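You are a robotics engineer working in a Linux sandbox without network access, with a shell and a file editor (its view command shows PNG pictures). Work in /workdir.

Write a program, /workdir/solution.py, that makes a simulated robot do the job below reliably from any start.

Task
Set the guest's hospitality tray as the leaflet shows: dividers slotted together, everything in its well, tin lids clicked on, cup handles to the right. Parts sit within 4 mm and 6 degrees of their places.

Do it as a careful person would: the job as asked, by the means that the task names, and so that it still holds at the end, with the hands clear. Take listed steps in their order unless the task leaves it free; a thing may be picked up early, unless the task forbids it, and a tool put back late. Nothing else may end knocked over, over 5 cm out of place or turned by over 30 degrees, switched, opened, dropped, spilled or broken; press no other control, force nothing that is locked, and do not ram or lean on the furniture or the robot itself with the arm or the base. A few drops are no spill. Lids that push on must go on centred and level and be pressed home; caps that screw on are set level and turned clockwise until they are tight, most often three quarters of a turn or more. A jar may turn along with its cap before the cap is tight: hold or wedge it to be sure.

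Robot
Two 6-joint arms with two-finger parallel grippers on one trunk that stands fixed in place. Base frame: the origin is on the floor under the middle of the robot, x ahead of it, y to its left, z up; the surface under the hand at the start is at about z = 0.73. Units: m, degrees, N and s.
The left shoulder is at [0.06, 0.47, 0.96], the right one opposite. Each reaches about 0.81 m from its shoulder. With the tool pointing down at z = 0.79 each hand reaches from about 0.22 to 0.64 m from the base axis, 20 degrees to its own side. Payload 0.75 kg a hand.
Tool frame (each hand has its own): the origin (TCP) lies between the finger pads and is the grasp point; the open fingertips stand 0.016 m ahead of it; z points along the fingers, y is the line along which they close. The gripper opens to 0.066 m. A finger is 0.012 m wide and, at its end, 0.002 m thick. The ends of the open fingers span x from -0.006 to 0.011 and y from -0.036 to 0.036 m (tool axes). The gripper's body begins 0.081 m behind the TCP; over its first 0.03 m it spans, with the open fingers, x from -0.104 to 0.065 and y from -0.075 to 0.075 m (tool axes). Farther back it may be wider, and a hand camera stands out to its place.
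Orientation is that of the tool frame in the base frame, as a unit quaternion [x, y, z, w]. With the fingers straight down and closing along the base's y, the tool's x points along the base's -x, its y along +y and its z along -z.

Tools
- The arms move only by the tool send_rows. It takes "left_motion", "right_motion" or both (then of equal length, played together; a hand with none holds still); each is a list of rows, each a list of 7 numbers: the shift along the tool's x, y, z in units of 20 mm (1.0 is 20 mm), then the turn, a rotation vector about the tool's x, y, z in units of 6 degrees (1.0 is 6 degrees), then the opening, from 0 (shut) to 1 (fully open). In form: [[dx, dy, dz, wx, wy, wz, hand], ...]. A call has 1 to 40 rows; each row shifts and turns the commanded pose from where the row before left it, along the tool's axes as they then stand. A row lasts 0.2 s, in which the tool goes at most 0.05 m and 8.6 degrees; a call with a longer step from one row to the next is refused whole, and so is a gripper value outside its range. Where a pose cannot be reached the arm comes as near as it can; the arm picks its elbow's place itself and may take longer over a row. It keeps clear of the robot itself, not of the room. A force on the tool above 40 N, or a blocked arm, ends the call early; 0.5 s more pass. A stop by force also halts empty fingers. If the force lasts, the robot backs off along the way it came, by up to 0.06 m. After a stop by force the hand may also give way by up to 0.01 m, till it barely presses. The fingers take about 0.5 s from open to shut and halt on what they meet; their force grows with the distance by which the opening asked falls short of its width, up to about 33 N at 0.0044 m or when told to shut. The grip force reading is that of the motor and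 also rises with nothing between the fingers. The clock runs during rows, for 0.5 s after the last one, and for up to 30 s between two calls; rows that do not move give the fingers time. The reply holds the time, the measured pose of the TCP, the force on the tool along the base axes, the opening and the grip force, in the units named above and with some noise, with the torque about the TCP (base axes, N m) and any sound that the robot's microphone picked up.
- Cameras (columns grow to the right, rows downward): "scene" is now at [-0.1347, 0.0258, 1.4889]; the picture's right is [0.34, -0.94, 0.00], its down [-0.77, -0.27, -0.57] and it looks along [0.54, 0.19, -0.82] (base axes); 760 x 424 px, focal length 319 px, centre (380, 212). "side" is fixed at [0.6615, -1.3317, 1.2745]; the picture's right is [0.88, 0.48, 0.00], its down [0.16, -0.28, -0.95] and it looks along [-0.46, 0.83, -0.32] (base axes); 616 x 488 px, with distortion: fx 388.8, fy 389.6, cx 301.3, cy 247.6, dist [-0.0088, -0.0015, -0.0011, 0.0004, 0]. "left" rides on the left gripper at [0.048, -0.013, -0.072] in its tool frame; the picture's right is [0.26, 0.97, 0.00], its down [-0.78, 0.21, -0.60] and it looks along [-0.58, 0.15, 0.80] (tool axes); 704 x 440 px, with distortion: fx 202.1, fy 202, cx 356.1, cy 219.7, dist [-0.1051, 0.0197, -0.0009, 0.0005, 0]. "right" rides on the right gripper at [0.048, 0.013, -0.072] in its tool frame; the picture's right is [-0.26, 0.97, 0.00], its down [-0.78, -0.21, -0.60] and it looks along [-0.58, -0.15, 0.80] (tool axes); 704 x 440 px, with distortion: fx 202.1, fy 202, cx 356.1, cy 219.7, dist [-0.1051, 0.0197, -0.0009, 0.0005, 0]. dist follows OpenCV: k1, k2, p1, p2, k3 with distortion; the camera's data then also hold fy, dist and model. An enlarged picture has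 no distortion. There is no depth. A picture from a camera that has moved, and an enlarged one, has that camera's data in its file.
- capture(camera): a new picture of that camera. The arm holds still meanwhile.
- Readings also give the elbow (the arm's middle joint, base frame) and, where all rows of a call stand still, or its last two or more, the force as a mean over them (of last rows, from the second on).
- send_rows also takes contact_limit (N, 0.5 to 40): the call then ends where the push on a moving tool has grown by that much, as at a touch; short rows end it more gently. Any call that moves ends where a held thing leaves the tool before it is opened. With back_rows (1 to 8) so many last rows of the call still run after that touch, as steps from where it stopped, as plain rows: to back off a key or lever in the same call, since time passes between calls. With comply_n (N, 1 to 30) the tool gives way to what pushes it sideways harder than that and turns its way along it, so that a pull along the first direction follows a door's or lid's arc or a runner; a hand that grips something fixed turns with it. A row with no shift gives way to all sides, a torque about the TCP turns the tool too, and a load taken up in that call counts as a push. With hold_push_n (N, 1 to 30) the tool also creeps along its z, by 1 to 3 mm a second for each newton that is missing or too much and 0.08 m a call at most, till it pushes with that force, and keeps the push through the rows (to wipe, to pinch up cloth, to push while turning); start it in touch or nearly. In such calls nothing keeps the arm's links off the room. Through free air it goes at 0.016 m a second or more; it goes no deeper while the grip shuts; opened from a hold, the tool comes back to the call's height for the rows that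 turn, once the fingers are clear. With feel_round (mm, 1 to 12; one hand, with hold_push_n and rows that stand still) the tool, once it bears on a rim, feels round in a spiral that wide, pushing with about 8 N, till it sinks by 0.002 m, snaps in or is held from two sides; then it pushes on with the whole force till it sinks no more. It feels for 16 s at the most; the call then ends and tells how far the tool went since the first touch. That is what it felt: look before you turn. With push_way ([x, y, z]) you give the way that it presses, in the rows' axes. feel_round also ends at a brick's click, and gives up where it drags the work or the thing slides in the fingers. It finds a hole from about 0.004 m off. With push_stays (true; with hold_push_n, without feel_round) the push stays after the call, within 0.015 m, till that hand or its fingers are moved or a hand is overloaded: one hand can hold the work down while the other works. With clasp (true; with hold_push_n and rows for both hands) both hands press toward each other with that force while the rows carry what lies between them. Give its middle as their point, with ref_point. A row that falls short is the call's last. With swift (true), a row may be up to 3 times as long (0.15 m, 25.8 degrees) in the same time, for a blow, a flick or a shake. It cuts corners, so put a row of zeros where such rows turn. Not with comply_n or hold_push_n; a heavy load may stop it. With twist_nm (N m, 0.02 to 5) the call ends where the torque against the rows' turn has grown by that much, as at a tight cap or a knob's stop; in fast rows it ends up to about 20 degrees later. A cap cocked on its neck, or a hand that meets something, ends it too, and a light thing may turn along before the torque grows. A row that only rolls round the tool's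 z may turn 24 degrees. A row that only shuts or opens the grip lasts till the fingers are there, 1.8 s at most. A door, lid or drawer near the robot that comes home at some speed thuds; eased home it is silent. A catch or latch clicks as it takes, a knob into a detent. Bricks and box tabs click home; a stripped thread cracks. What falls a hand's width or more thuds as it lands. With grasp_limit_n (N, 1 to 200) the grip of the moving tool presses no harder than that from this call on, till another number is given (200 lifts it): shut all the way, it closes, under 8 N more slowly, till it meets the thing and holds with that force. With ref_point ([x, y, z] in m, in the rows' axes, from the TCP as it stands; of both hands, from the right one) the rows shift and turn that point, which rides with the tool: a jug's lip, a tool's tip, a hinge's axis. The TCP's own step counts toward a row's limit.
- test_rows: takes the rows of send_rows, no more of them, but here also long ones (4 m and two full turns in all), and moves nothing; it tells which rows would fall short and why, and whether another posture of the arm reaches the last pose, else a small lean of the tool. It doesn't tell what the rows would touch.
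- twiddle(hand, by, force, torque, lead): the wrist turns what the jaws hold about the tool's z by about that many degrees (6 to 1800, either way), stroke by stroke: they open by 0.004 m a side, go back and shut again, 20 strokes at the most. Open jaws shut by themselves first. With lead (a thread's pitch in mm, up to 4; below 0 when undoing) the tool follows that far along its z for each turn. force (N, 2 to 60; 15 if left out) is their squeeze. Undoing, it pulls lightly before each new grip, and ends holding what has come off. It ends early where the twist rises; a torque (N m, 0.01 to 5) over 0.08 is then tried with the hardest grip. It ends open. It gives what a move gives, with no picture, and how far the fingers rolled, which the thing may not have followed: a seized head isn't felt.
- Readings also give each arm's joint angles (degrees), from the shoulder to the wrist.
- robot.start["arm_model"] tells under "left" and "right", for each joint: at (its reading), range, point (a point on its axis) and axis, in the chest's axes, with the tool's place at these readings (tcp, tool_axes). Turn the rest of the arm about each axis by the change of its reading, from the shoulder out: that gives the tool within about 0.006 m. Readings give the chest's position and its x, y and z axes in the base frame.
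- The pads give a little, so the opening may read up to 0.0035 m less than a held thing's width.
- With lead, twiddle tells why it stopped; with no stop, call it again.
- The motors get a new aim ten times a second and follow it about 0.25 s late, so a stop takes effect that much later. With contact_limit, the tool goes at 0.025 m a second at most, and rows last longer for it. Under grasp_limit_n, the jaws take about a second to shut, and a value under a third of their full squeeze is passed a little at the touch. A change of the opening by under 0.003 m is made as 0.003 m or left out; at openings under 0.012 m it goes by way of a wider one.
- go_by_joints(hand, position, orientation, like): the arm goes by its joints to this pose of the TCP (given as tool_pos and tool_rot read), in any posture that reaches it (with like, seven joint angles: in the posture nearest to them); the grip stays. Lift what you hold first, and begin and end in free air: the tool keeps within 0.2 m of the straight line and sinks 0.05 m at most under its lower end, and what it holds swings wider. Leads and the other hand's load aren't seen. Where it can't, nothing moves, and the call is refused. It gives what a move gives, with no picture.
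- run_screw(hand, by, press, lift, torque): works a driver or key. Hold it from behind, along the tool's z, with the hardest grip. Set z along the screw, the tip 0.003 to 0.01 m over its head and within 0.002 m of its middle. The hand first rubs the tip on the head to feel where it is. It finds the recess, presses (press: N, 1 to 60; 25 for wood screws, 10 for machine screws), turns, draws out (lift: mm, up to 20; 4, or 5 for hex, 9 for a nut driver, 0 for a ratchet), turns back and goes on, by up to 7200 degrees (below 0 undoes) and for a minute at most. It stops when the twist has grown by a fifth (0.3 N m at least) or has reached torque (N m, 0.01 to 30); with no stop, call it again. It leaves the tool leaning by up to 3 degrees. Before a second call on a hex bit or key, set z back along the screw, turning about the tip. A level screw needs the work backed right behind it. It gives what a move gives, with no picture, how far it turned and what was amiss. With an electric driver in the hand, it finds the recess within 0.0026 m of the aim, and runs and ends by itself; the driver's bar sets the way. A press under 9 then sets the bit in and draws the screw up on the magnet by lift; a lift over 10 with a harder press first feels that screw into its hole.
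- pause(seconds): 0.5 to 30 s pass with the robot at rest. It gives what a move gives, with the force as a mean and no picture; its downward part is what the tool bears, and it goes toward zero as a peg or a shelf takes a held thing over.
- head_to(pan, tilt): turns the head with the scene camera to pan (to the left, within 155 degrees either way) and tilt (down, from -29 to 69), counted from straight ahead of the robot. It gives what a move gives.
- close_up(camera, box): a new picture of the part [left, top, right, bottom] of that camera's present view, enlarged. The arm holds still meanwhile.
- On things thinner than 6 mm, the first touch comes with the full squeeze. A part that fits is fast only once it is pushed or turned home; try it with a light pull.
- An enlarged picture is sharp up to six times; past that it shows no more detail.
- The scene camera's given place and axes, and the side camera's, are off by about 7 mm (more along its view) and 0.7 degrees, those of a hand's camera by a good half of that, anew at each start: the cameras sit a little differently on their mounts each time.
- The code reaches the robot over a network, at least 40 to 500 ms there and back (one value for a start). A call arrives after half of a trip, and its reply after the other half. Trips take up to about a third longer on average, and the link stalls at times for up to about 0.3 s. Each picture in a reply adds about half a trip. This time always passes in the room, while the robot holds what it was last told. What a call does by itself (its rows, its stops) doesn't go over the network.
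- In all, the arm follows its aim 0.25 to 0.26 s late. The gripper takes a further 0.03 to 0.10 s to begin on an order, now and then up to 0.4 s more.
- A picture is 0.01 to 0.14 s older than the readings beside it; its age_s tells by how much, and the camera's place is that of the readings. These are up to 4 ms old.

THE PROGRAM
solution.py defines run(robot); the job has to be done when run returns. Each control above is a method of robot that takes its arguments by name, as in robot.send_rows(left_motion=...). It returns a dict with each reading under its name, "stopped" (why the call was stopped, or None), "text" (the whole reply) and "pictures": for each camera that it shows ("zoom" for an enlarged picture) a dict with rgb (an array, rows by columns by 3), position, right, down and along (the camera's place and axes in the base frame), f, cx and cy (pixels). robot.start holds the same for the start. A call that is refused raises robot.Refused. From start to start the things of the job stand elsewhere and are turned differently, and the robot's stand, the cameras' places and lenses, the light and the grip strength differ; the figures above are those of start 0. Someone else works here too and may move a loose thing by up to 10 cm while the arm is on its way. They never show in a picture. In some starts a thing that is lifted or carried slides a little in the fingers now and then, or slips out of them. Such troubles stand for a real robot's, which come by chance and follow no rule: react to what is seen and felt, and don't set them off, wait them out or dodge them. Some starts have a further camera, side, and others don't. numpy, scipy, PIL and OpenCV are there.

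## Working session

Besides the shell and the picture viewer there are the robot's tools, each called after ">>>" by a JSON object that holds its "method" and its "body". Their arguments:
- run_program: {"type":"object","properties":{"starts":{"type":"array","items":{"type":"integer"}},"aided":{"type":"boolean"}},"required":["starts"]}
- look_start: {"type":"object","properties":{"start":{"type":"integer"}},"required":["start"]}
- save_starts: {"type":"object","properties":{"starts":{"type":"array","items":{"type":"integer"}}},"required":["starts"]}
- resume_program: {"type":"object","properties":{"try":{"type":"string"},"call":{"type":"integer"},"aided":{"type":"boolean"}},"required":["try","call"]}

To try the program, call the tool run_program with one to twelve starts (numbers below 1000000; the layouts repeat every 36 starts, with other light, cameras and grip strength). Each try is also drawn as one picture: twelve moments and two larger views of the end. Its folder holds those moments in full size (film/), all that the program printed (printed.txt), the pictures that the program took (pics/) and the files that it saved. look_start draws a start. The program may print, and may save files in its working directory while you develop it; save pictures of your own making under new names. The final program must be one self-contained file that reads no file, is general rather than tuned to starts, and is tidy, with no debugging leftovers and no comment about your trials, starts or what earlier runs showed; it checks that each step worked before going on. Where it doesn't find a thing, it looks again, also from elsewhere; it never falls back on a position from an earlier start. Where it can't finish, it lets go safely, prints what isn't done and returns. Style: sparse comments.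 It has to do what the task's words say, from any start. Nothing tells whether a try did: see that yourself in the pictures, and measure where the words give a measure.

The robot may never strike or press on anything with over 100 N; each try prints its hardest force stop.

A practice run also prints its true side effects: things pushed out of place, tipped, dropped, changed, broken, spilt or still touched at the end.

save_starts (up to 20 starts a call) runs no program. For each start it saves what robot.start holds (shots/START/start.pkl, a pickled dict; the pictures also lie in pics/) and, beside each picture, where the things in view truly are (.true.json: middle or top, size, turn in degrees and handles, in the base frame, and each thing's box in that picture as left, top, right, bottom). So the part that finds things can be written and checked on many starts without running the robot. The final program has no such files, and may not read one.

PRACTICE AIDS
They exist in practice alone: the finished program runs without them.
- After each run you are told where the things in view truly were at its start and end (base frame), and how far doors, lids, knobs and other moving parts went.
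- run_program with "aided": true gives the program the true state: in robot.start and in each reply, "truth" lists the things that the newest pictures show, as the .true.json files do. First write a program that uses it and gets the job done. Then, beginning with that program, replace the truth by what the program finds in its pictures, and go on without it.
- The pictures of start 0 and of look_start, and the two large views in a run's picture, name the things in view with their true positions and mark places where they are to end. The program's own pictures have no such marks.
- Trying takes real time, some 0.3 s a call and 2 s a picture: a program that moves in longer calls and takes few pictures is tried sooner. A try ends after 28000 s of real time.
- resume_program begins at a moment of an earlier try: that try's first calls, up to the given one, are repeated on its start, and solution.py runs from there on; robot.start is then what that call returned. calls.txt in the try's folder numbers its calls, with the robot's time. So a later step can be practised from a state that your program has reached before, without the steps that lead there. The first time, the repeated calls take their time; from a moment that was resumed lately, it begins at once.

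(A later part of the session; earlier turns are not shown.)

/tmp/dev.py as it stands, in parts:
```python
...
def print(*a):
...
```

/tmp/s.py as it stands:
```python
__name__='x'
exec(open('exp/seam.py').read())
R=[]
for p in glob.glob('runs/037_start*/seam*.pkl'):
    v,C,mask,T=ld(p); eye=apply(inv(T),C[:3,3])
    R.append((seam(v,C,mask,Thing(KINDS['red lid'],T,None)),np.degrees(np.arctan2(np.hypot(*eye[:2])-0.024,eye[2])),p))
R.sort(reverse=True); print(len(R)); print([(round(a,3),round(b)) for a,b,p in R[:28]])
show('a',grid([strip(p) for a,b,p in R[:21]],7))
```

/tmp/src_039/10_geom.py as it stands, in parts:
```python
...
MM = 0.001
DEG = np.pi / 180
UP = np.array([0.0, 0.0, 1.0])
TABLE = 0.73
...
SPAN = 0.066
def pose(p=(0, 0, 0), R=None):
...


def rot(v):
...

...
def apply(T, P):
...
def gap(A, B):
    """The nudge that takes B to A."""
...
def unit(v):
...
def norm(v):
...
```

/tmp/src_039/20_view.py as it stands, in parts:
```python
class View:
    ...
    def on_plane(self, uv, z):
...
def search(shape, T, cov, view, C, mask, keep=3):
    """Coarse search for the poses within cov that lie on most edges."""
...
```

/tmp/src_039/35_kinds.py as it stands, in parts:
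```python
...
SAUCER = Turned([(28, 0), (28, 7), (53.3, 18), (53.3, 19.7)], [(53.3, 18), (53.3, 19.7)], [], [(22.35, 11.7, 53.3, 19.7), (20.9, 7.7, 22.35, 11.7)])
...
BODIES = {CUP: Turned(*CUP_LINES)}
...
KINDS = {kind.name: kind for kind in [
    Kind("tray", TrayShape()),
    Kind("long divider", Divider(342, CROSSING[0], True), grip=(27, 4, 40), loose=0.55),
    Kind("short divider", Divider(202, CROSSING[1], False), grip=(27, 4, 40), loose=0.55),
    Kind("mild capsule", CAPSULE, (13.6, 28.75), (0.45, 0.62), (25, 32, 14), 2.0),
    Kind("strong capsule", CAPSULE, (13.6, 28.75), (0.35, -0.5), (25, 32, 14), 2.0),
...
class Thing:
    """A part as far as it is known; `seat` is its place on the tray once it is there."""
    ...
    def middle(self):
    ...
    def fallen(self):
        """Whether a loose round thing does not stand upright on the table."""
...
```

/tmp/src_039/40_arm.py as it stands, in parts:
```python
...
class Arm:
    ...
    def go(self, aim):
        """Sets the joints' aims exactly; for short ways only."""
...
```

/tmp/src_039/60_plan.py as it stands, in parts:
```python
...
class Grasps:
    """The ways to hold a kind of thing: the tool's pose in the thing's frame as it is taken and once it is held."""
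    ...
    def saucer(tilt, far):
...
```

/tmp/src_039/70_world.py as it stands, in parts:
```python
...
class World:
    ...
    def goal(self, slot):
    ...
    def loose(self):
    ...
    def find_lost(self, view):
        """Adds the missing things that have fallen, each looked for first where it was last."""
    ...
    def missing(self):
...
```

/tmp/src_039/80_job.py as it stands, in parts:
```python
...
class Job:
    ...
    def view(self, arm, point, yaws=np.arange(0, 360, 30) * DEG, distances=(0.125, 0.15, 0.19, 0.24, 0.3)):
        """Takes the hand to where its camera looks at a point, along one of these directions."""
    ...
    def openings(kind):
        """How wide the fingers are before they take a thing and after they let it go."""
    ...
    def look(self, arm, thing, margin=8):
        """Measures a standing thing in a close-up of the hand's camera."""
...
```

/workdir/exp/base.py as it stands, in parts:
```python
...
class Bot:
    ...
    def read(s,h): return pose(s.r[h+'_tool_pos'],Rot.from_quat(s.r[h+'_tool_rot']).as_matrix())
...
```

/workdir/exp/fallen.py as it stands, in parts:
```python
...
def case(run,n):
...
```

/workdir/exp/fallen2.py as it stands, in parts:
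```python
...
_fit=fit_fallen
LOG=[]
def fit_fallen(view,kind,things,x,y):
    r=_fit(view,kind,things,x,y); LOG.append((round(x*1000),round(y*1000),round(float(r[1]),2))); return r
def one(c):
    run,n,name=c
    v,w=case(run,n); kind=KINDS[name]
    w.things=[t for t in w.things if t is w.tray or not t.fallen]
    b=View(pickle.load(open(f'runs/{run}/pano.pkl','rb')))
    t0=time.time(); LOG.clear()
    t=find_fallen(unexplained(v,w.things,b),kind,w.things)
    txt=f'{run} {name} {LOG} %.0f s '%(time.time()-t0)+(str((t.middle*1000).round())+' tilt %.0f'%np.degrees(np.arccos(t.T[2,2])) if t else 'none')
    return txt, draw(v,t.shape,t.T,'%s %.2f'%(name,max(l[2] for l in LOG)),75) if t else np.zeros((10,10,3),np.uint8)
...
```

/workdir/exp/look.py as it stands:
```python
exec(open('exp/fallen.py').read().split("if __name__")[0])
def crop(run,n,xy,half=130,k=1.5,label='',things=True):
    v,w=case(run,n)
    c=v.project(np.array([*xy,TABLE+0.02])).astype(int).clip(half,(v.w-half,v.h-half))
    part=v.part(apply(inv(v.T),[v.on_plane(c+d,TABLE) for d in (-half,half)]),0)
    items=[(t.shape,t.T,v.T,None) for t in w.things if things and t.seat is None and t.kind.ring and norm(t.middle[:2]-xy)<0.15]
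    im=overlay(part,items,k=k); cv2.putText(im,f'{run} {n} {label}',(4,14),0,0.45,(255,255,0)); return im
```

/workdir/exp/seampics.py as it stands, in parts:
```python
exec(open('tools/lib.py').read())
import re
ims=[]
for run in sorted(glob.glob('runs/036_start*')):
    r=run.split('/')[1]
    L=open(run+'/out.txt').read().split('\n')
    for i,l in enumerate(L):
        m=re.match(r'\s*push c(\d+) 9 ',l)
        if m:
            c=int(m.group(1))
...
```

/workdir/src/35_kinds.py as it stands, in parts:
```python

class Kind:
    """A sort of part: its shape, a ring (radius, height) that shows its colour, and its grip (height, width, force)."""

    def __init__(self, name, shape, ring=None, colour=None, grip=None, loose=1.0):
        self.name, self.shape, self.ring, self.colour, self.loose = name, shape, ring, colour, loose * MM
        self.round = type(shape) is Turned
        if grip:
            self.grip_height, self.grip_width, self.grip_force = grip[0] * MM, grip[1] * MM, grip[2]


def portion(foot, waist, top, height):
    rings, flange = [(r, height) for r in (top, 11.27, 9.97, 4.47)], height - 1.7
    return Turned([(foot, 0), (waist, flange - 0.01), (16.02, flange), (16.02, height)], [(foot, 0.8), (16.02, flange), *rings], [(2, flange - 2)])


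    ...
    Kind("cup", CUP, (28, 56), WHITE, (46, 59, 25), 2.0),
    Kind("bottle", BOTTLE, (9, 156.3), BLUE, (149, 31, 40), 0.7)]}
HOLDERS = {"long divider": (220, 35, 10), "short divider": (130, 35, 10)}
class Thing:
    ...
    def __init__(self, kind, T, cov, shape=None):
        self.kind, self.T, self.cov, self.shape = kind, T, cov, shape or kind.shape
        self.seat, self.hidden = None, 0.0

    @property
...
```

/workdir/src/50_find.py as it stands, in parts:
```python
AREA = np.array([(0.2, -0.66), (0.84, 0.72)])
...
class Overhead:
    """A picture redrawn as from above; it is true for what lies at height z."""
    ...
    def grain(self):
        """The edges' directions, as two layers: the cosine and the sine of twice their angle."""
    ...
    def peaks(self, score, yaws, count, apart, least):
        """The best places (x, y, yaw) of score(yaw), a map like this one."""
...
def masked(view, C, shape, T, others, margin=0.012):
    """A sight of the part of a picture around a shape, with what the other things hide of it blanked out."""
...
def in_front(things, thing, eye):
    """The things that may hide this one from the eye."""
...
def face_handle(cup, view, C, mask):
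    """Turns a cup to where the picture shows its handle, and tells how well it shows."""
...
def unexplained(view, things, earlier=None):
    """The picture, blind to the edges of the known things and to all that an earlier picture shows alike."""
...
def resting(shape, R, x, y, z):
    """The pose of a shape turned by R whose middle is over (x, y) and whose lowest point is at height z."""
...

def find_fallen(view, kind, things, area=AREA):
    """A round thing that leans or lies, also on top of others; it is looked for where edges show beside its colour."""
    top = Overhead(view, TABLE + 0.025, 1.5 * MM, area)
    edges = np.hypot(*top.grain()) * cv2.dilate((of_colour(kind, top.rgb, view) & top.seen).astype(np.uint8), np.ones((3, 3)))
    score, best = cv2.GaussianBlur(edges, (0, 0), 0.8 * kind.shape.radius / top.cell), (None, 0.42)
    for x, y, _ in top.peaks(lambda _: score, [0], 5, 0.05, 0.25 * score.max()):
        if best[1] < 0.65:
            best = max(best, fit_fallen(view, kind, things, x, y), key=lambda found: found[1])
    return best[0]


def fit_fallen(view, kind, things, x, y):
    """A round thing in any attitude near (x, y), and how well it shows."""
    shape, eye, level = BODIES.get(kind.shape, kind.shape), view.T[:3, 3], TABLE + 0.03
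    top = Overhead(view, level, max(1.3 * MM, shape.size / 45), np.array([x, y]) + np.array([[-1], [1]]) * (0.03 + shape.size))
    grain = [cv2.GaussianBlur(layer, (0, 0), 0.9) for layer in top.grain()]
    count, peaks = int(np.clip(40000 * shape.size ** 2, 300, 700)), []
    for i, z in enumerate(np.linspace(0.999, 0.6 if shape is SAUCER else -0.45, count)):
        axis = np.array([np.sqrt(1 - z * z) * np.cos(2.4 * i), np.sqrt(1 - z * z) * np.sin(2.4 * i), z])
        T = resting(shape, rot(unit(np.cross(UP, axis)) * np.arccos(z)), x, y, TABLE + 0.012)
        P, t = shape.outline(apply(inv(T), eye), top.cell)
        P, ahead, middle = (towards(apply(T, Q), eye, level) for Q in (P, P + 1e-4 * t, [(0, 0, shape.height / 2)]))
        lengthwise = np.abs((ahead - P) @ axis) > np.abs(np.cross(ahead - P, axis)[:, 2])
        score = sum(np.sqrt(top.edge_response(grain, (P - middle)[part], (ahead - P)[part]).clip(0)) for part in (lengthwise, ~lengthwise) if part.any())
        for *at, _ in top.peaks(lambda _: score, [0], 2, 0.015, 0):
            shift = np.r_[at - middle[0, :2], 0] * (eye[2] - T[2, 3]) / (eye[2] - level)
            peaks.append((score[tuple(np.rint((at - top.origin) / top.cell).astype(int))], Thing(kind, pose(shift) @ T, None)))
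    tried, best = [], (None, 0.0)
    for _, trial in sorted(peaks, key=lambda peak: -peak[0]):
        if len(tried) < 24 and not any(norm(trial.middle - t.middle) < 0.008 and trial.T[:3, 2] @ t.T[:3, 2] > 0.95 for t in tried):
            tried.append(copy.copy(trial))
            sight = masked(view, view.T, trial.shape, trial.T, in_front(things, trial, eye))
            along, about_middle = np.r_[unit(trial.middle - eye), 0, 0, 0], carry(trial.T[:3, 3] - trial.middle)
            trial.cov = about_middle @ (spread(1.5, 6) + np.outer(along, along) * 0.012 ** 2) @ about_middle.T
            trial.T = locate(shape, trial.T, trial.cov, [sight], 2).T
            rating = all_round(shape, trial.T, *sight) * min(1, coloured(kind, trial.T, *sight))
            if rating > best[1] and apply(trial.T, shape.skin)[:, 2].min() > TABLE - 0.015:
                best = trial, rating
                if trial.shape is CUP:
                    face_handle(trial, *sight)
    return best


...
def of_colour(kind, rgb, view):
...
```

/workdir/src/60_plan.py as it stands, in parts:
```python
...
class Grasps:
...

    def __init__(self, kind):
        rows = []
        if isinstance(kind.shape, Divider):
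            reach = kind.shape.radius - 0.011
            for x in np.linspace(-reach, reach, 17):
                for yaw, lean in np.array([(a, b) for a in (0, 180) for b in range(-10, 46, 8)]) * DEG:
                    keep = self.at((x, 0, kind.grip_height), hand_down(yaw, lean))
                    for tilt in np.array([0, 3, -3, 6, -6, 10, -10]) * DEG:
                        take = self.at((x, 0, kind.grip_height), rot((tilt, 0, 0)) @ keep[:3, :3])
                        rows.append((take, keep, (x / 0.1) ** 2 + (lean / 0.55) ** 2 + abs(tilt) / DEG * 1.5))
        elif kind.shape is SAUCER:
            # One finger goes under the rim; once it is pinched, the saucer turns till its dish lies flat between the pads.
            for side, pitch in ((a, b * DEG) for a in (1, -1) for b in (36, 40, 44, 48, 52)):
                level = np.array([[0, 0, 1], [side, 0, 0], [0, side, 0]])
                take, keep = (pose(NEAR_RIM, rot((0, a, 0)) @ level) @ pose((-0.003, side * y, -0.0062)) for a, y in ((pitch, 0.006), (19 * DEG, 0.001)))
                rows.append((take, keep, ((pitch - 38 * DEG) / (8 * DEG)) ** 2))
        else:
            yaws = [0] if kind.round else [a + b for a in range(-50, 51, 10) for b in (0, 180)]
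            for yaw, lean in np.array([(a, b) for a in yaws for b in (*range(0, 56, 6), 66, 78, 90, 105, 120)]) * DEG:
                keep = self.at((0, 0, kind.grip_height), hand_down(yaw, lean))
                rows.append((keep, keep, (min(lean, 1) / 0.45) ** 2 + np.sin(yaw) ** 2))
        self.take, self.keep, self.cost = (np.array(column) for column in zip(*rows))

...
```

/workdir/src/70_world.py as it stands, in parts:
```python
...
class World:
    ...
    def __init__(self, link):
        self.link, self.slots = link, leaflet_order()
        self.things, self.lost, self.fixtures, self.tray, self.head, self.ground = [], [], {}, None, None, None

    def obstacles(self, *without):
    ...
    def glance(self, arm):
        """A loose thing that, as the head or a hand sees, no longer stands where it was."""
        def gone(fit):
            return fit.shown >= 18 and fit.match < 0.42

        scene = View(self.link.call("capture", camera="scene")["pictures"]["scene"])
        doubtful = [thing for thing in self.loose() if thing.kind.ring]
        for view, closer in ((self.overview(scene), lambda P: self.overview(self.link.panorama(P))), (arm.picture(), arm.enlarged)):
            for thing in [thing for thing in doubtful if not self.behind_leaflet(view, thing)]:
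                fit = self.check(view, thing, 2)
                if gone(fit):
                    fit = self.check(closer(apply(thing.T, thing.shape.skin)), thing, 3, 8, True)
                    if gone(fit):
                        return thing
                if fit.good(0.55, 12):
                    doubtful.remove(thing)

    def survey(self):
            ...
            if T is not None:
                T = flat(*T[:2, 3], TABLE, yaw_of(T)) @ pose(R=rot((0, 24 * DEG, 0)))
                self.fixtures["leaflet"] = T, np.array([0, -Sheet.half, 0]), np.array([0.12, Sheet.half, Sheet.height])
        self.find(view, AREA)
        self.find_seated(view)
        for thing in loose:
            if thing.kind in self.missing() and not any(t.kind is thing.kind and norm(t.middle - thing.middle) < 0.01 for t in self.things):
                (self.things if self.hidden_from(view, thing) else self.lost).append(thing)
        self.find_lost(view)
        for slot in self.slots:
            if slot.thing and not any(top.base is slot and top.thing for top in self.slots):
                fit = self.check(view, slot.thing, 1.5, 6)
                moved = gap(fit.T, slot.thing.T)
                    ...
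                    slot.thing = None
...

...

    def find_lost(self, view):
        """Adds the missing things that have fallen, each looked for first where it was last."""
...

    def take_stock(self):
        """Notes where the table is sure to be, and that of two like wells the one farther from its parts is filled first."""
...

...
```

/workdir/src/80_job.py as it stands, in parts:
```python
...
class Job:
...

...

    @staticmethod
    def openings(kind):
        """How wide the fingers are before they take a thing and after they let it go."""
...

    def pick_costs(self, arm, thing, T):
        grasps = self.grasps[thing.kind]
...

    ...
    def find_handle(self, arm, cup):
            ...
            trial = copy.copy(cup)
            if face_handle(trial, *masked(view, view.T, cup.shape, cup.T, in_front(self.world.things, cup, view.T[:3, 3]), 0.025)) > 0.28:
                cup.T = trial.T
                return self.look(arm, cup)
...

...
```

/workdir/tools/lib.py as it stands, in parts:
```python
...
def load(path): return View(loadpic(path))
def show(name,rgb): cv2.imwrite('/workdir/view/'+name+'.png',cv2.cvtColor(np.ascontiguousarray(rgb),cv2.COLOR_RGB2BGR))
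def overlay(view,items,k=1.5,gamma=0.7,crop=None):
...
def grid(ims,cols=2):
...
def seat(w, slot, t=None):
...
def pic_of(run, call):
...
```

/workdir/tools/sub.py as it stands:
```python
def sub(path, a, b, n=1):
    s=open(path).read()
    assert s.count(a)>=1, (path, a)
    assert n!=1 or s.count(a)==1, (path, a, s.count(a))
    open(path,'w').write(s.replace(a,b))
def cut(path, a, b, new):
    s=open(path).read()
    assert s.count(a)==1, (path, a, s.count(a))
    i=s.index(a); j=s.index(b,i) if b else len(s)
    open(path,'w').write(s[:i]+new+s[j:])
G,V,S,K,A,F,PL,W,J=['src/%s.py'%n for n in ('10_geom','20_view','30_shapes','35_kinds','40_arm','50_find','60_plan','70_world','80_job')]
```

View /workdir/view/a.png

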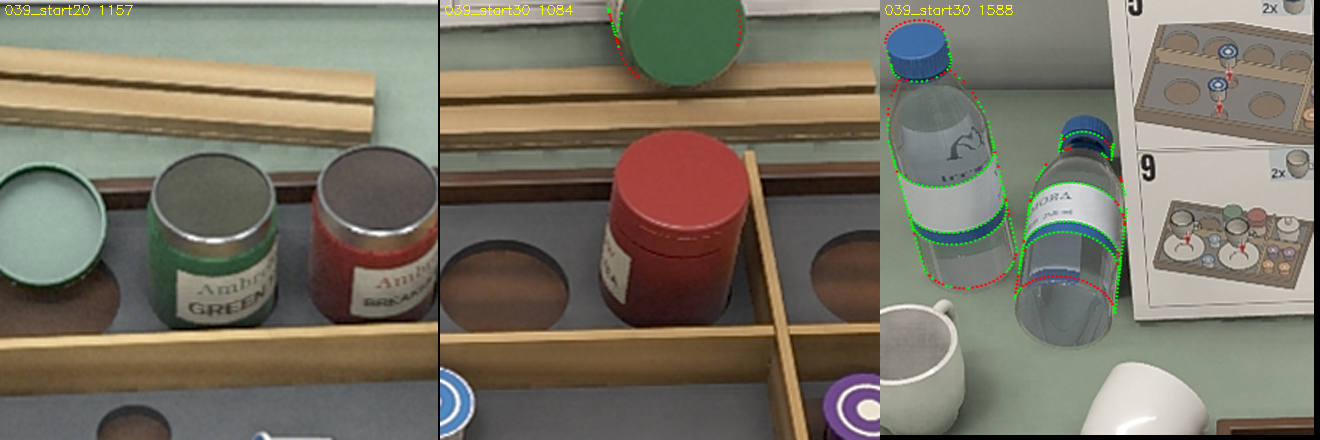

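```bash
cd /workdir; grep -n "grip_width\|grip_height\|grip_force\|openings(\|self.grasps" src/*.py | cut -c1-190
```

```text
src/35_kinds.py:10:            self.grip_height, self.grip_width, self.grip_force = grip[0] * MM, grip[1] * MM, grip[2]
src/60_plan.py:94:                    keep = self.at((x, 0, kind.grip_height), hand_down(yaw, lean))
src/60_plan.py:96:                        take = self.at((x, 0, kind.grip_height), rot((tilt, 0, 0)) @ keep[:3, :3])
src/60_plan.py:107:                keep = self.at((0, 0, kind.grip_height), hand_down(yaw, lean))
src/80_job.py:18:        self.grasps = {kind: Grasps(kind) for kind in KINDS.values() if kind.name != "tray"}
src/80_job.py:88:    def openings(kind):
src/80_job.py:90:        return min(SPAN, kind.grip_width + 0.013), np.clip(kind.grip_width + 0.006, 0.014 if kind.shape is SAUCER else 0, SPAN)
src/80_job.py:93:        grasps = self.grasps[thing.kind]
src/80_job.py:95:        return grasps.cost[:, None] + rate(arm, poses, self.world.obstacles(thing), self.openings(thing.kind)[0], 0.03)
src/80_job.py:100:        return rate(arm, poses, self.world.obstacles(saucer), self.openings(saucer.kind)[1], 0.03).max(-1) + (((TILTS - 9 * DEG) / (18 * DEG, 6 * DEG)) ** 2).sum(1)
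src/80_job.py:107:        cost = rate(arm, poses, self.world.obstacles(thing), self.openings(thing.kind)[1], slot.depth + 0.012)
src/80_job.py:114:        grasps, best = self.grasps[thing.kind], (np.inf,)
src/80_job.py:278:        return arm.held and -0.006 < arm.width - arm.held.kind.grip_width < 0.005 and arm.width > 0.0004
src/80_job.py:283:        arm.opening = self.openings(kind)[0] / SPAN
src/80_job.py:296:        arm.grip(0, kind.grip_force)
src/80_job.py:431:        arm.grip(self.openings(thing.kind)[1])
src/80_job.py:439:        costs = rate(arm, poses, self.world.obstacles(), self.openings(thing.kind)[1], 0.02)
```

```bash
cd /workdir; grep -n -A14 "GAVE UP cup" runs/039_start20/out.txt | cut -c1-150 | head -40; sed -n 110,215p src/30_shapes.py
```

```text
1316:TROUBLE c1616 GAVE UP cup
1317-   travel c1618 left [382.8  158.41 819.91] err [ 0.38  0.27 -0.02  0.02  0.13  0.02]
1318-   travel c1621 left [382.8  158.41 793.  ] err [-0.13 -0.04  0.83  0.04  0.19  0.01]
1319-     fit10683 c1622 cup      m0.89 n317 d [ 0.77  0.2  -0.9   0.43  0.42 -0.14] sd [0.17 0.26 0.31]
1320-  HANDLE c1622 support 0.26 turned 0
1321-   travel c1624 left [387.4  209.44 819.24] err [ 0.19 -0.23  0.02  0.09  0.08  0.11]
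1322-   travel c1628 left [387.4  209.44 792.23] err [ 0.45  0.54  0.21 -0.   -0.02  0.21]
1323-     fit10684 c1629 cup      m0.85 n191 d [-0.45  0.28 -0.24  0.02 -0.01 -0.05] sd [0.17 0.14 0.29]
1324-  HANDLE c1629 support 0.21 turned -136
1325-   travel c1631 left [392.07 254.04 817.14] err [ 0.17  0.46  0.09 -0.03  0.01  0.23]
1326-     fit10685 c1632 cup      m0.79 n163 d [-0.14  0.85 -0.59  0.13 -0.05  0.11] sd [0.14 0.38 0.47]
1327-  HANDLE c1632 support 0.23 turned 0
1328-TROUBLE c1632 Looking again: the cup's handle is not to be seen.
1329-    grip c1633 w 66.1 f 0.0
1330-    straight c1637 err [ 0.28  0.4  -0.23  0.25 -0.26 -0.22] F [-1.  -1.8 -5.3] w 66.1
        self.profile = np.array(profile, float)
        self.circles = [(*c, 0, 0)[:4] for c in circles]
        self.flanks, self.sunk, self.lip = flanks, sunk, lip
        self.crown = [(lip[0] + side * lip[2], lip[1]) for side in (-1, 1)] if lip else [c[:2] for c in circles if c[1] == circles[-1][1] and c[0] > 9]
        self.radius, self.height = self.profile.max(0) * MM
        self.size = max(2 * self.radius, self.height)
        self.levels = np.unique(np.r_[np.linspace(0, self.profile[-1, 1], 14), self.profile[:, 1]])
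        self.skin = np.vstack([ring(r, z, min(r * 0.4, 10))[0] for r, z in self.profile]) * MM
        self.hulls = [self.skin]
        wide = self.levels[self.width(self.levels) > 0.62 * self.radius / MM].max()
        self.tiers = [(0, self.radius, wide * MM), (0, self.width(self.levels[self.levels > wide]).max(initial=0) * MM, self.height)]

    def width(self, z):
        return np.interp(z, self.profile[:, 1], self.profile[:, 0])

    def hides(self, P, eye):
        rise = eye[2] - P[:, 2:]
        s = (self.levels - P[:, 2:]) / np.where(np.abs(rise) < 1e-3, 1e-3, rise)
        Q = P[:, None, :2] + s[..., None] * (eye[:2] - P[:, None, :2])
        return ((s > 1e-6) & (s < 1) & (np.linalg.norm(Q, axis=-1) < self.width(self.levels) - 0.25)).any(1)

    def edges(self, eye, step):
        parts = []
        for r, z, round_r, round_z in self.circles:
            P, t, out = ring(r, z, step)
            facing = ((eye - P) * out).sum(1)
            # Seen from near by, a rounded edge is sharp only where it is the outline.
            ok = ~self.hides(P, eye) & ((facing * round_z <= 0) | (step > 1.4 * round_r))
            a = np.arctan2(np.abs(facing), abs(eye[2] - z))[:, None]
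            parts.append(((P + out * round_r * (np.cos(a) - 1) + UP * round_z * (np.sin(a) - 1))[ok], t[ok]))
        far, way = np.hypot(*eye[:2]), np.arctan2(eye[1], eye[0])
        for z0, z1 in self.flanks:
            n = max(2, int((z1 - z0) / step / 1.3))
            z = z0 + (z1 - z0) * (np.arange(n) + 0.5) / n
            r, slope = self.width(z), (self.width(z + 0.3) - self.width(z - 0.3)) / 0.6
            c = (r + slope * (eye[2] - z)) / max(far, 1e-3)
            z, r, slope, c = (v[np.abs(c) < 0.95] for v in (z, r, slope, c))
            for side in (-1, 1):
                a = way + side * np.arccos(c)
                P = np.stack([r * np.cos(a), r * np.sin(a), z], -1)
                ok = ~self.hides(P, eye)
                parts.append((P[ok], unit(np.cross(np.stack([np.cos(a), np.sin(a), -slope], -1), eye - P))[ok]))
        for r, z, mouth, top in self.sunk:
            P, t, _ = ring(r, z, step)
            ok = (np.linalg.norm(towards(P, eye, top)[:, :2], axis=1) < mouth - 0.3) & (eye[2] > top)
            parts.append((P[ok], t[ok]))
        if self.lip:
            r, z, half, crest = self.lip
            P, t, out = ring(r, z, step)
            facing = ((eye - P) * out).sum(1)
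            for side in (-1, 1):
                behind_crest = -side * facing * crest > (eye[2] - z) * half
                ok = (eye[2] > z + 2) | (facing > 0)
                parts.append(((P + np.where(behind_crest[:, None], UP * crest, out * side * half))[ok], t[ok]))
        return joined(parts)


class Cup(Turned):
    """A round thing with a handle, a bent rod on the side of x."""

    HANDLE = np.insert([(28, 47.2), (38.53, 47.76), (42.62, 45.83), (44.39, 41.76), (44.64, 32.72), (42.24, 29.08), (27, 22.23)], 1, 0, 1)
    ROD = 3.09

    def __init__(self, *arguments):
        super().__init__(*arguments)
        rod = np.vstack([self.HANDLE + self.ROD * d for d in np.vstack([np.eye(3), -np.eye(3)])]) * MM
        self.hulls, self.skin = [self.skin, rod], np.vstack([self.skin, rod])
        self.tiers += [(x * MM, 6 * MM, 52 * MM) for x in (33, 39, 45)]

    def handle(self, eye, step):
        P, t = joined([line(a, b, step / 1.5) for a, b in zip(self.HANDLE, self.HANDLE[1:])])
        side = unit(np.cross(t, eye - P)) * self.ROD
        E, t = np.vstack([P + side, P - side]), np.vstack([t, t])
        sight = unit(eye - E)
        apart = np.linalg.norm(np.cross(P[None] - E[:, None], sight[:, None]), axis=-1).min(1)
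        ok = ~self.hides(E, eye) & (apart > 0.85 * self.ROD)
        return E[ok], t[ok]

    def edges(self, eye, step):
        return joined([super().edges(eye, step), self.handle(eye, step)])


class Divider(Shape):
    """A board along x with a slot from its upper or lower edge; it may stand in a holder (length, width, height)."""

    def __init__(self, length, slot, slot_up, holder=None):
        self.size, self.radius, self.height = length * MM, length / 2 * MM, 34 * MM
        self.slot, self.slot_up = slot, slot_up
        half, a, b = length / 2, slot - GROOVE, slot + GROOVE
        notch = [(b, 34), (b, 17), (a, 17), (a, 34)] if slot_up else [(b, 0), (b, 17), (a, 17), (a, 0)]
        face = [(half, 0), (half, 34), *notch, (-half, 34), (-half, 0)] if slot_up else [(half, 34), (half, 0), *notch, (-half, 0), (-half, 34)]
        self.lines = [((p[0], y, p[1]), (q[0], y, q[1])) for y in (-2, 2) for p, q in zip(face, face[1:] + face[:1])]
        self.lines += [((x, -2, z), (x, 2, z)) for x, z in face]
        bridge = (0, 17) if slot_up else (17, 34)
        self.boxes = [((-half, -2, 0), (a, 2, 34)), ((b, -2, 0), (half, 2, 34)), ((-half, -2, bridge[0]), (half, 2, bridge[1]))]
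        self.hulls = [corners((x, -2, 0), (x + length / 10, 2, 34)) * MM for x in np.arange(10) * length / 10 - half]
        self.skin = np.array([(x, y, z) for x in np.linspace(-half, half, 24) for y in (-2, 2) for z in (0, 34)]) * MM
        if holder:
            x, y, z = holder[0] / 2, holder[1] / 2, holder[2]
            self.boxes.append(((-x, -y, -4), (x, y, z)))

    def notch(self):
        """The same board with only its slot's edges."""
        part = copy.copy(self)
        part.lines, part.size = [(a, b) for a, b in self.lines if max(abs(a[0] - self.slot), abs(b[0] - self.slot)) < 4], 20 * MM
        return part
```

```bash
cd /workdir; python - <<'E'
exec(open('tools/sub.py').read())
# grips
cut(K,'class Kind:','def portion','''class Grip:
    """A hold at some height and width of a part, with the fingers' opening before they take it and after they let it go."""

    def __init__(self, shape, height, width, force):
        self.height, self.width, self.force = height * MM, width * MM, force
        self.before, self.after = min(SPAN, self.width + 0.013), np.clip(self.width + 0.006, 0.014 * (shape is SAUCER), SPAN)


class Kind:
    """A sort of part: its shape, a ring (radius, height) that shows its colour, and its grips when it stands and lies."""

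    def __init__(self, name, shape, ring=None, colour=None, grip=None, loose=1.0, lying=None):
        self.name, self.shape, self.ring, self.colour, self.loose = name, shape, ring, colour, loose * MM
        self.round, self.grips = type(shape) is Turned, [Grip(shape, *values) for values in (grip, lying) if values]


''')
sub(K,'(149, 31, 40), 0.7)','(149, 31, 40), 0.7, (62, 54.8, 40))')
sub(K,'''        self.seat, self.hidden = None, 0.0
''','''        self.seat, self.hidden, self.was_lying = None, 0.0, False

    @property
    def grip(self):
        return self.kind.grips[-self.was_lying]
''')
sub(PL,'def __init__(self, kind):\n        rows = []','def __init__(self, kind, grip):\n        rows = []')
sub(PL,'kind.grip_height','grip.height',0)
sub(PL,'''            for yaw, lean in np.array([(a, b) for a in yaws for b in (*range(0, 56, 6), 66, 78, 90, 105, 120)]) * DEG:
''','''            leans = (*range(54 * (kind.shape.height - grip.height > 0.05), 61, 6), 70, 80, 90, 105, 120)
            for yaw, lean in np.array([(a, b) for a in yaws for b in leans]) * DEG:
''')
sub(J,'{kind: Grasps(kind) for kind in KINDS.values() if kind.name != "tray"}','{grip: Grasps(kind, grip) for kind in KINDS.values() for grip in kind.grips}')
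cut(J,'    @staticmethod\n    def openings','    def pick_costs','')
sub(J,'self.grasps[thing.kind]','self.grasps[thing.grip]',0)
sub(J,'self.openings(thing.kind)[0]','thing.grip.before',0)
sub(J,'self.openings(thing.kind)[1]','thing.grip.after',0)
sub(J,'self.openings(saucer.kind)[1]','saucer.grip.after')
sub(J,'self.openings(kind)[0]','thing.grip.before')
sub(J,'arm.held.kind.grip_width','arm.held.grip.width')
sub(J,'kind.grip_force','thing.grip.force')
# handle
sub(J,'''            if face_handle(trial, *masked(view, view.T, cup.shape, cup.T, in_front(self.world.things, cup, view.T[:3, 3]), 0.025)) > 0.28:
''','''            support = face_handle(trial, *masked(view, view.T, cup.shape, cup.T, in_front(self.world.things, cup, view.T[:3, 3]), 0.025))
            if support > (0.2 if cup.fallen and norm(gap(trial.T, cup.T)[3:]) < 5 * DEG else 0.28):
''')
# finding
cut(F,'def find_fallen(','    grain = [cv2.GaussianBlur(layer, (0, 0), 0.9)','''def find_fallen(view, lost, things, seats, area):
    """A round thing that leans or lies, also on top of others. It is looked for where edges show beside its colour."""
    top, kind = Overhead(view, TABLE + 0.025, 1.5 * MM, area), lost.kind
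    edges = np.hypot(*top.grain()) * cv2.dilate((of_colour(kind, top.rgb, view) & top.seen).astype(np.uint8), np.ones((3, 3)))
    far = np.linalg.norm(np.moveaxis(np.indices(edges.shape), 0, -1) * top.cell + top.origin - lost.middle[:2], axis=-1)
    score, best = cv2.GaussianBlur(edges, (0, 0), 0.8 * kind.shape.radius / top.cell) * np.exp(-far / 0.25), (None, 0.42)
    spots = [(x, y, TABLE + 0.012) for x, y, _ in top.peaks(lambda _: score, [0], 4, 0.05, 0.25 * score.max())]
    for spot in [seat for seat in seats if norm(seat[:2] - lost.middle[:2]) < 0.1] + spots:
        if best[1] < 0.7:
            best = max(best, fit_fallen(view, kind, things, *spot), key=lambda found: found[1])
    return best[0]


def fit_fallen(view, kind, things, x, y, z):
    """A round thing in any attitude near (x, y), on something about as high as z, and how well it shows."""
    shape, eye, level = BODIES.get(kind.shape, kind.shape), view.T[:3, 3], z + 0.018
    top = Overhead(view, level, max(1.3 * MM, shape.size / 45), np.array([x, y]) + np.array([[-1], [1]]) * (0.03 + shape.size))
''')
sub(F,'''    count, peaks = int(np.clip(40000 * shape.size ** 2, 300, 700)), []
    for i, z in enumerate(np.linspace(0.999, 0.6 if shape is SAUCER else -0.45, count)):
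        axis = np.array([np.sqrt(1 - z * z) * np.cos(2.4 * i), np.sqrt(1 - z * z) * np.sin(2.4 * i), z])
        T = resting(shape, rot(unit(np.cross(UP, axis)) * np.arccos(z)), x, y, TABLE + 0.012)
''','''    steepest, peaks = 0.6 if shape is SAUCER else -min(0.45, 0.025 / shape.height), []
    for i, up in enumerate(np.linspace(0.999, steepest, int(np.clip(40000 * shape.size ** 2, 300, 700)))):
        axis = np.array([np.sqrt(1 - up * up) * np.cos(2.4 * i), np.sqrt(1 - up * up) * np.sin(2.4 * i), up])
        T = resting(shape, rot(unit(np.cross(UP, axis)) * np.arccos(up)), x, y, z)
''')
sub(F,"if rating > best[1] and apply(trial.T, shape.skin)[:, 2].min() > TABLE - 0.015:","if rating > best[1] and trial.T[2, 2] > steepest - 0.1 and apply(trial.T, shape.skin)[:, 2].min() > TABLE - 0.015:")
cut(W,'    def find_lost(','    def take_stock','''    def find_lost(self, view, area, earlier=None):
        """Adds the missing things that a picture shows fallen."""
        for lost in {thing.kind: thing for thing in self.lost}.values():
            if lost.kind.ring and lost.kind in self.missing():
                seats = [self.goal(slot)[:3, 3] for slot in self.slots if slot.kind is lost.kind and slot.base and slot.base.thing]
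                self.things += filter(None, [find_fallen(unexplained(view, self.things, earlier), lost, self.things, seats, area)])

''')
sub(W,'        self.find_lost(view)\n','''        self.first = self.first or view
        self.find_lost(view, AREA, self.first)
''')
sub(W,'''        self.things, self.lost, self.fixtures, self.tray, self.head, self.ground = [], [], {}, None, None, None
''','''        self.things, self.lost, self.fixtures = [], [], {}
        self.tray, self.head, self.first, self.ground = None, None, None, None
''')
sub(W,'doubtful = [thing for thing in self.loose() if thing.kind.ring]','doubtful = [thing for thing in self.loose() if thing.kind.ring and not thing.fallen]')
E
cat > /tmp/ed.py <<'E'
s=open('/workdir/exp/fallen2.py').read()
s=s.replace("def fit_fallen(view,kind,things,x,y):\n    r=_fit(view,kind,things,x,y)","def fit_fallen(view,kind,things,x,y,z):\n    r=_fit(view,kind,things,x,y,z)")
s=s.replace("t=find_fallen(unexplained(v,w.things,b),kind,w.things)","""import re
    lines=open(f'runs/{run}/out.txt').read().split('SURVEY c%d '%n)[0].split('\\n')
    at=[l for l in lines if l.startswith('DROP') or 'travel' in l or 'PICK' in l]
    d=[l for l in at if l.startswith('DROP') and name in l] or [l for l in at if 'PICK' in l and name in l] or [l for l in at if l.startswith('DROP')]
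    xy=np.array(re.search(r'\\[([^]]*)\\]',d[-1]).group(1).split(),float)/1000
    seats=[(w.tray.T@s.seat)[:3,3] for s in w.slots if s.kind is kind and s.base]
    t=find_fallen(unexplained(v,w.things,b),Thing(kind,pose(xy),None),w.things,seats,AREA)""")
s=s.replace("Pool(4)","Pool(2)")
open('/workdir/exp/fallen2.py','w').write(s)
E
python /tmp/ed.py; grep -n "SPAN *=" src/*.py; OMP_NUM_THREADS=1 OPENBLAS_NUM_THREADS=1 python exp/fallen2.py
```

```text
src/10_geom.py:14:SPAN = 0.066
039_start1 strong capsule [(374, -276, 0.54)] 3 s [ 372. -276.  758.] tilt 65
039_start1 saucer [(370, -12, 0.95)] 4 s [365. -11. 753.] tilt 8
039_start20 milk [(410, -46, 0.52), (655, 144, 0.23), (371, -250, 0.14), (587, -87, 0.07)] 8 s [414. -45. 756.] tilt 80
039_start20 sugar bowl [(596, 429, 0.63), (641, 450, 0.63), (637, 400, 0.57), (600, 479, 0.63)] 11 s [607. 443. 763.] tilt 76
039_start20 saucer [(414, 267, 0.73)] 4 s [442. 300. 750.] tilt 22
039_start30 green tin [(640, -146, 0.56), (590, -141, 0.56), (611, -186, 0.57), (618, -101, 0.56)] 12 s [ 602. -138.  781.] tilt 57
039_start7 saucer [(476, 234, 0.48), (504, 274, 0.48), (436, 262, 0.47), (431, 213, 0.47)] 14 s [456. 252. 743.] tilt 0
039_start30 cup [(509, 144, 0.65), (665, 115, 0.46), (650, 4, 0.48), (558, 141, 0.7)] 14 s [518. 141. 761.] tilt 81
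039_start30 bottle [(683, 194, 0.74)] 5 s [687. 190. 761.] tilt 91
039_start20 cup [(413, 188, 0.68), (587, 376, 0.44), (462, 186, 0.69), (434, 142, 0.68)] 12 s [429. 181. 758.] tilt 85
039_start7 milk [(448, -254, 0.62), (377, -248, 0.08), (524, -240, 0.07), (596, -126, 0.09)] 8 s [ 448. -251.  758.] tilt 87
039_start7 sugar bowl [(425, -62, 0.77)] 3 s [426. -66. 765.] tilt 80
039_start30 strong capsule [(420, -198, 0.63)] 3 s [ 418. -194.  760.] tilt 47
036_start43 cup [(438, 104, 0.79)] 4 s [440. 113. 781.] tilt 10
036_start42 saucer [(300, 202, 0.94)] 5 s [313. 181. 745.] tilt 9
036_start45 saucer [(306, 83, 0.83)] 5 s [299.  65. 756.] tilt 11
039_start20 green lid [(511, -17, 0.03), (562, 49, 0.04), (515, -14, 0.04)] 7 s none
039_start30 red lid [(494, -129, 0.44), (498, -128, 0.34), (548, -134, 0.09)] 7 s [ 492. -129.  811.] tilt 93
```

View /workdir/view/a.png

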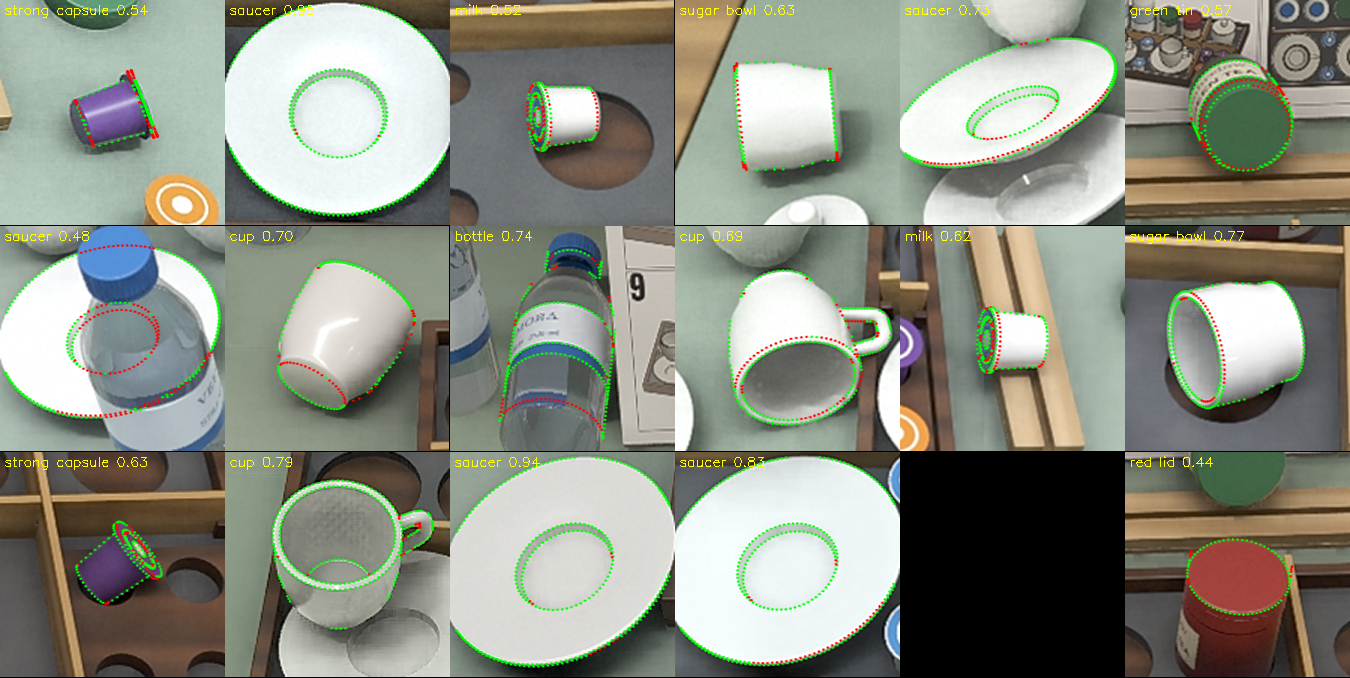

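```bash
cd /workdir; python - <<'E'
exec(open('tools/sub.py').read())
sub(F,"0.6 if shape is SAUCER else -min","0.6 if shape.height < shape.radius else -min")
E
for r in 039_start30:603 039_start30:248 039_start1:343 039_start7:463 039_start7:786 039_start20:1008 039_start20:1616; do echo $r; grep -A60 "SURVEY c${r#*:} " runs/${r%:*}/out.txt | grep " fit[0-9]* c" | head -2 | cut -c1-110; done
```

```text
039_start30:603
     fit948 c610 tin      m0.64 n224 d [  9.26  -0.95 -14.4    0.3   -9.     0.99] sd [0.39 0.31 0.35]
     fit949 c610 tin      m0.65 n227 d [  9.69  -0.66 -14.72   0.55  -8.93   0.77] sd [0.3  0.23 0.29]
039_start30:248
     fit846 c254 capsule  m0.91 n560 d [-0.72  0.73  2.02  0.28 -0.74 -0.5 ] sd [0.21 0.19 0.17]
     fit847 c258 capsule  m0.94 n618 d [-0.39 -0.67 -0.15 -0.18  0.11 -0.07] sd [0.07 0.11 0.26]
039_start1:343
     fit2015 c347 capsule  m0.55 n429 d [  7.83  -0.16 -11.83  16.91   4.73   7.01] sd [0.6  0.07 0.83]
     fit2016 c347 capsule  m0.57 n438 d [  9.91  -0.06 -14.85  16.74   5.74   6.7 ] sd [0.32 0.05 0.48]
039_start7:463
     fit806 c469 milk     m0.75 n270 d [ 3.8  -1.11 -4.   -0.95 -0.41 -0.68] sd [0.23 0.11 0.21]
     fit807 c473 milk     m0.63 n466 d [-1.05 -0.75 -0.48  0.03  0.43  0.03] sd [0.09 0.03 0.33]
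039_start7:786
     fit900 c789 bowl     m0.73 n260 d [ 2.02  0.34 -2.13  0.4   0.1  -0.05] sd [0.16 0.24 0.2 ]
     fit901 c792 bowl     m0.89 n523 d [-0.48 -0.18  0.36 -0.19  0.1   0.01] sd [0.08 0.04 0.15]
039_start20:1008
     fit1214 c1015 bowl     m0.95 n517 d [10.5   2.24 -8.23 -2.29 -1.35 -2.44] sd [0.16 0.05 0.14]
     fit1215 c1019 bowl     m0.97 n537 d [ 0.83  0.86 -2.26  0.37 -0.3   0.24] sd [0.08 0.06 0.17]
039_start20:1616
     fit10683 c1622 cup      m0.89 n317 d [ 0.77  0.2  -0.9   0.43  0.42 -0.14] sd [0.17 0.26 0.31]
     fit10684 c1629 cup      m0.85 n191 d [-0.45  0.28 -0.24  0.02 -0.01 -0.05] sd [0.17 0.14 0.29]
```

```bash
cd /workdir; cat > exp/fallen3.py <<'E'
exec(open('/workdir/exp/look.py').read())
C=[('039_start30',603,610,'green tin'),('039_start30',248,254,'strong capsule'),('039_start1',343,347,'strong capsule'),('039_start7',463,469,'milk'),('039_start7',786,789,'sugar bowl'),('039_start20',1008,1015,'sugar bowl'),('039_start20',1616,1622,'cup')]
def one(c):
    run,n,call,name=c
    v,w=case(run,n); kind=KINDS[name]
    t=[t for t in w.things if t.kind is kind and t.fallen][0]
    view=load(pic_of(run,call)); t0=time.time()
    p=view.on_plane(np.array([view.w,view.h])/2,t.middle[2])
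    f,r=fit_fallen(view,kind,[],*p[:2],t.T[2,3] if 0 else apply(t.T,t.shape.skin)[:,2].min())
    im=overlay(view,[(f.shape,f.T,view.T,None)] if f else [],k=0.6)
    return '%s %s %.2f tilt %.0f (head %.0f) %.0f s'%(run,name,r,np.degrees(np.arccos(f.T[2,2])) if f else -1,np.degrees(np.arccos(t.T[2,2])),time.time()-t0),im
import multiprocessing as mp
cv2.setNumThreads(1)
with mp.get_context('fork').Pool(2) as p: R=p.map(one,C,1)
for t,_ in R: print(t)
show('a',grid([r[1] for r in R],3))
E
OMP_NUM_THREADS=1 OPENBLAS_NUM_THREADS=1 python exp/fallen3.py
```

```text
039_start30 green tin 0.42 tilt 90 (head 123) 6 s
039_start30 strong capsule 0.91 tilt 45 (head 47) 4 s
039_start1 strong capsule 0.67 tilt 81 (head 64) 4 s
039_start7 milk 0.36 tilt 76 (head 85) 4 s
039_start7 sugar bowl 0.68 tilt 81 (head 79) 5 s
039_start20 sugar bowl 0.90 tilt 78 (head 76) 5 s
039_start20 cup 0.85 tilt 84 (head 85) 5 s
```

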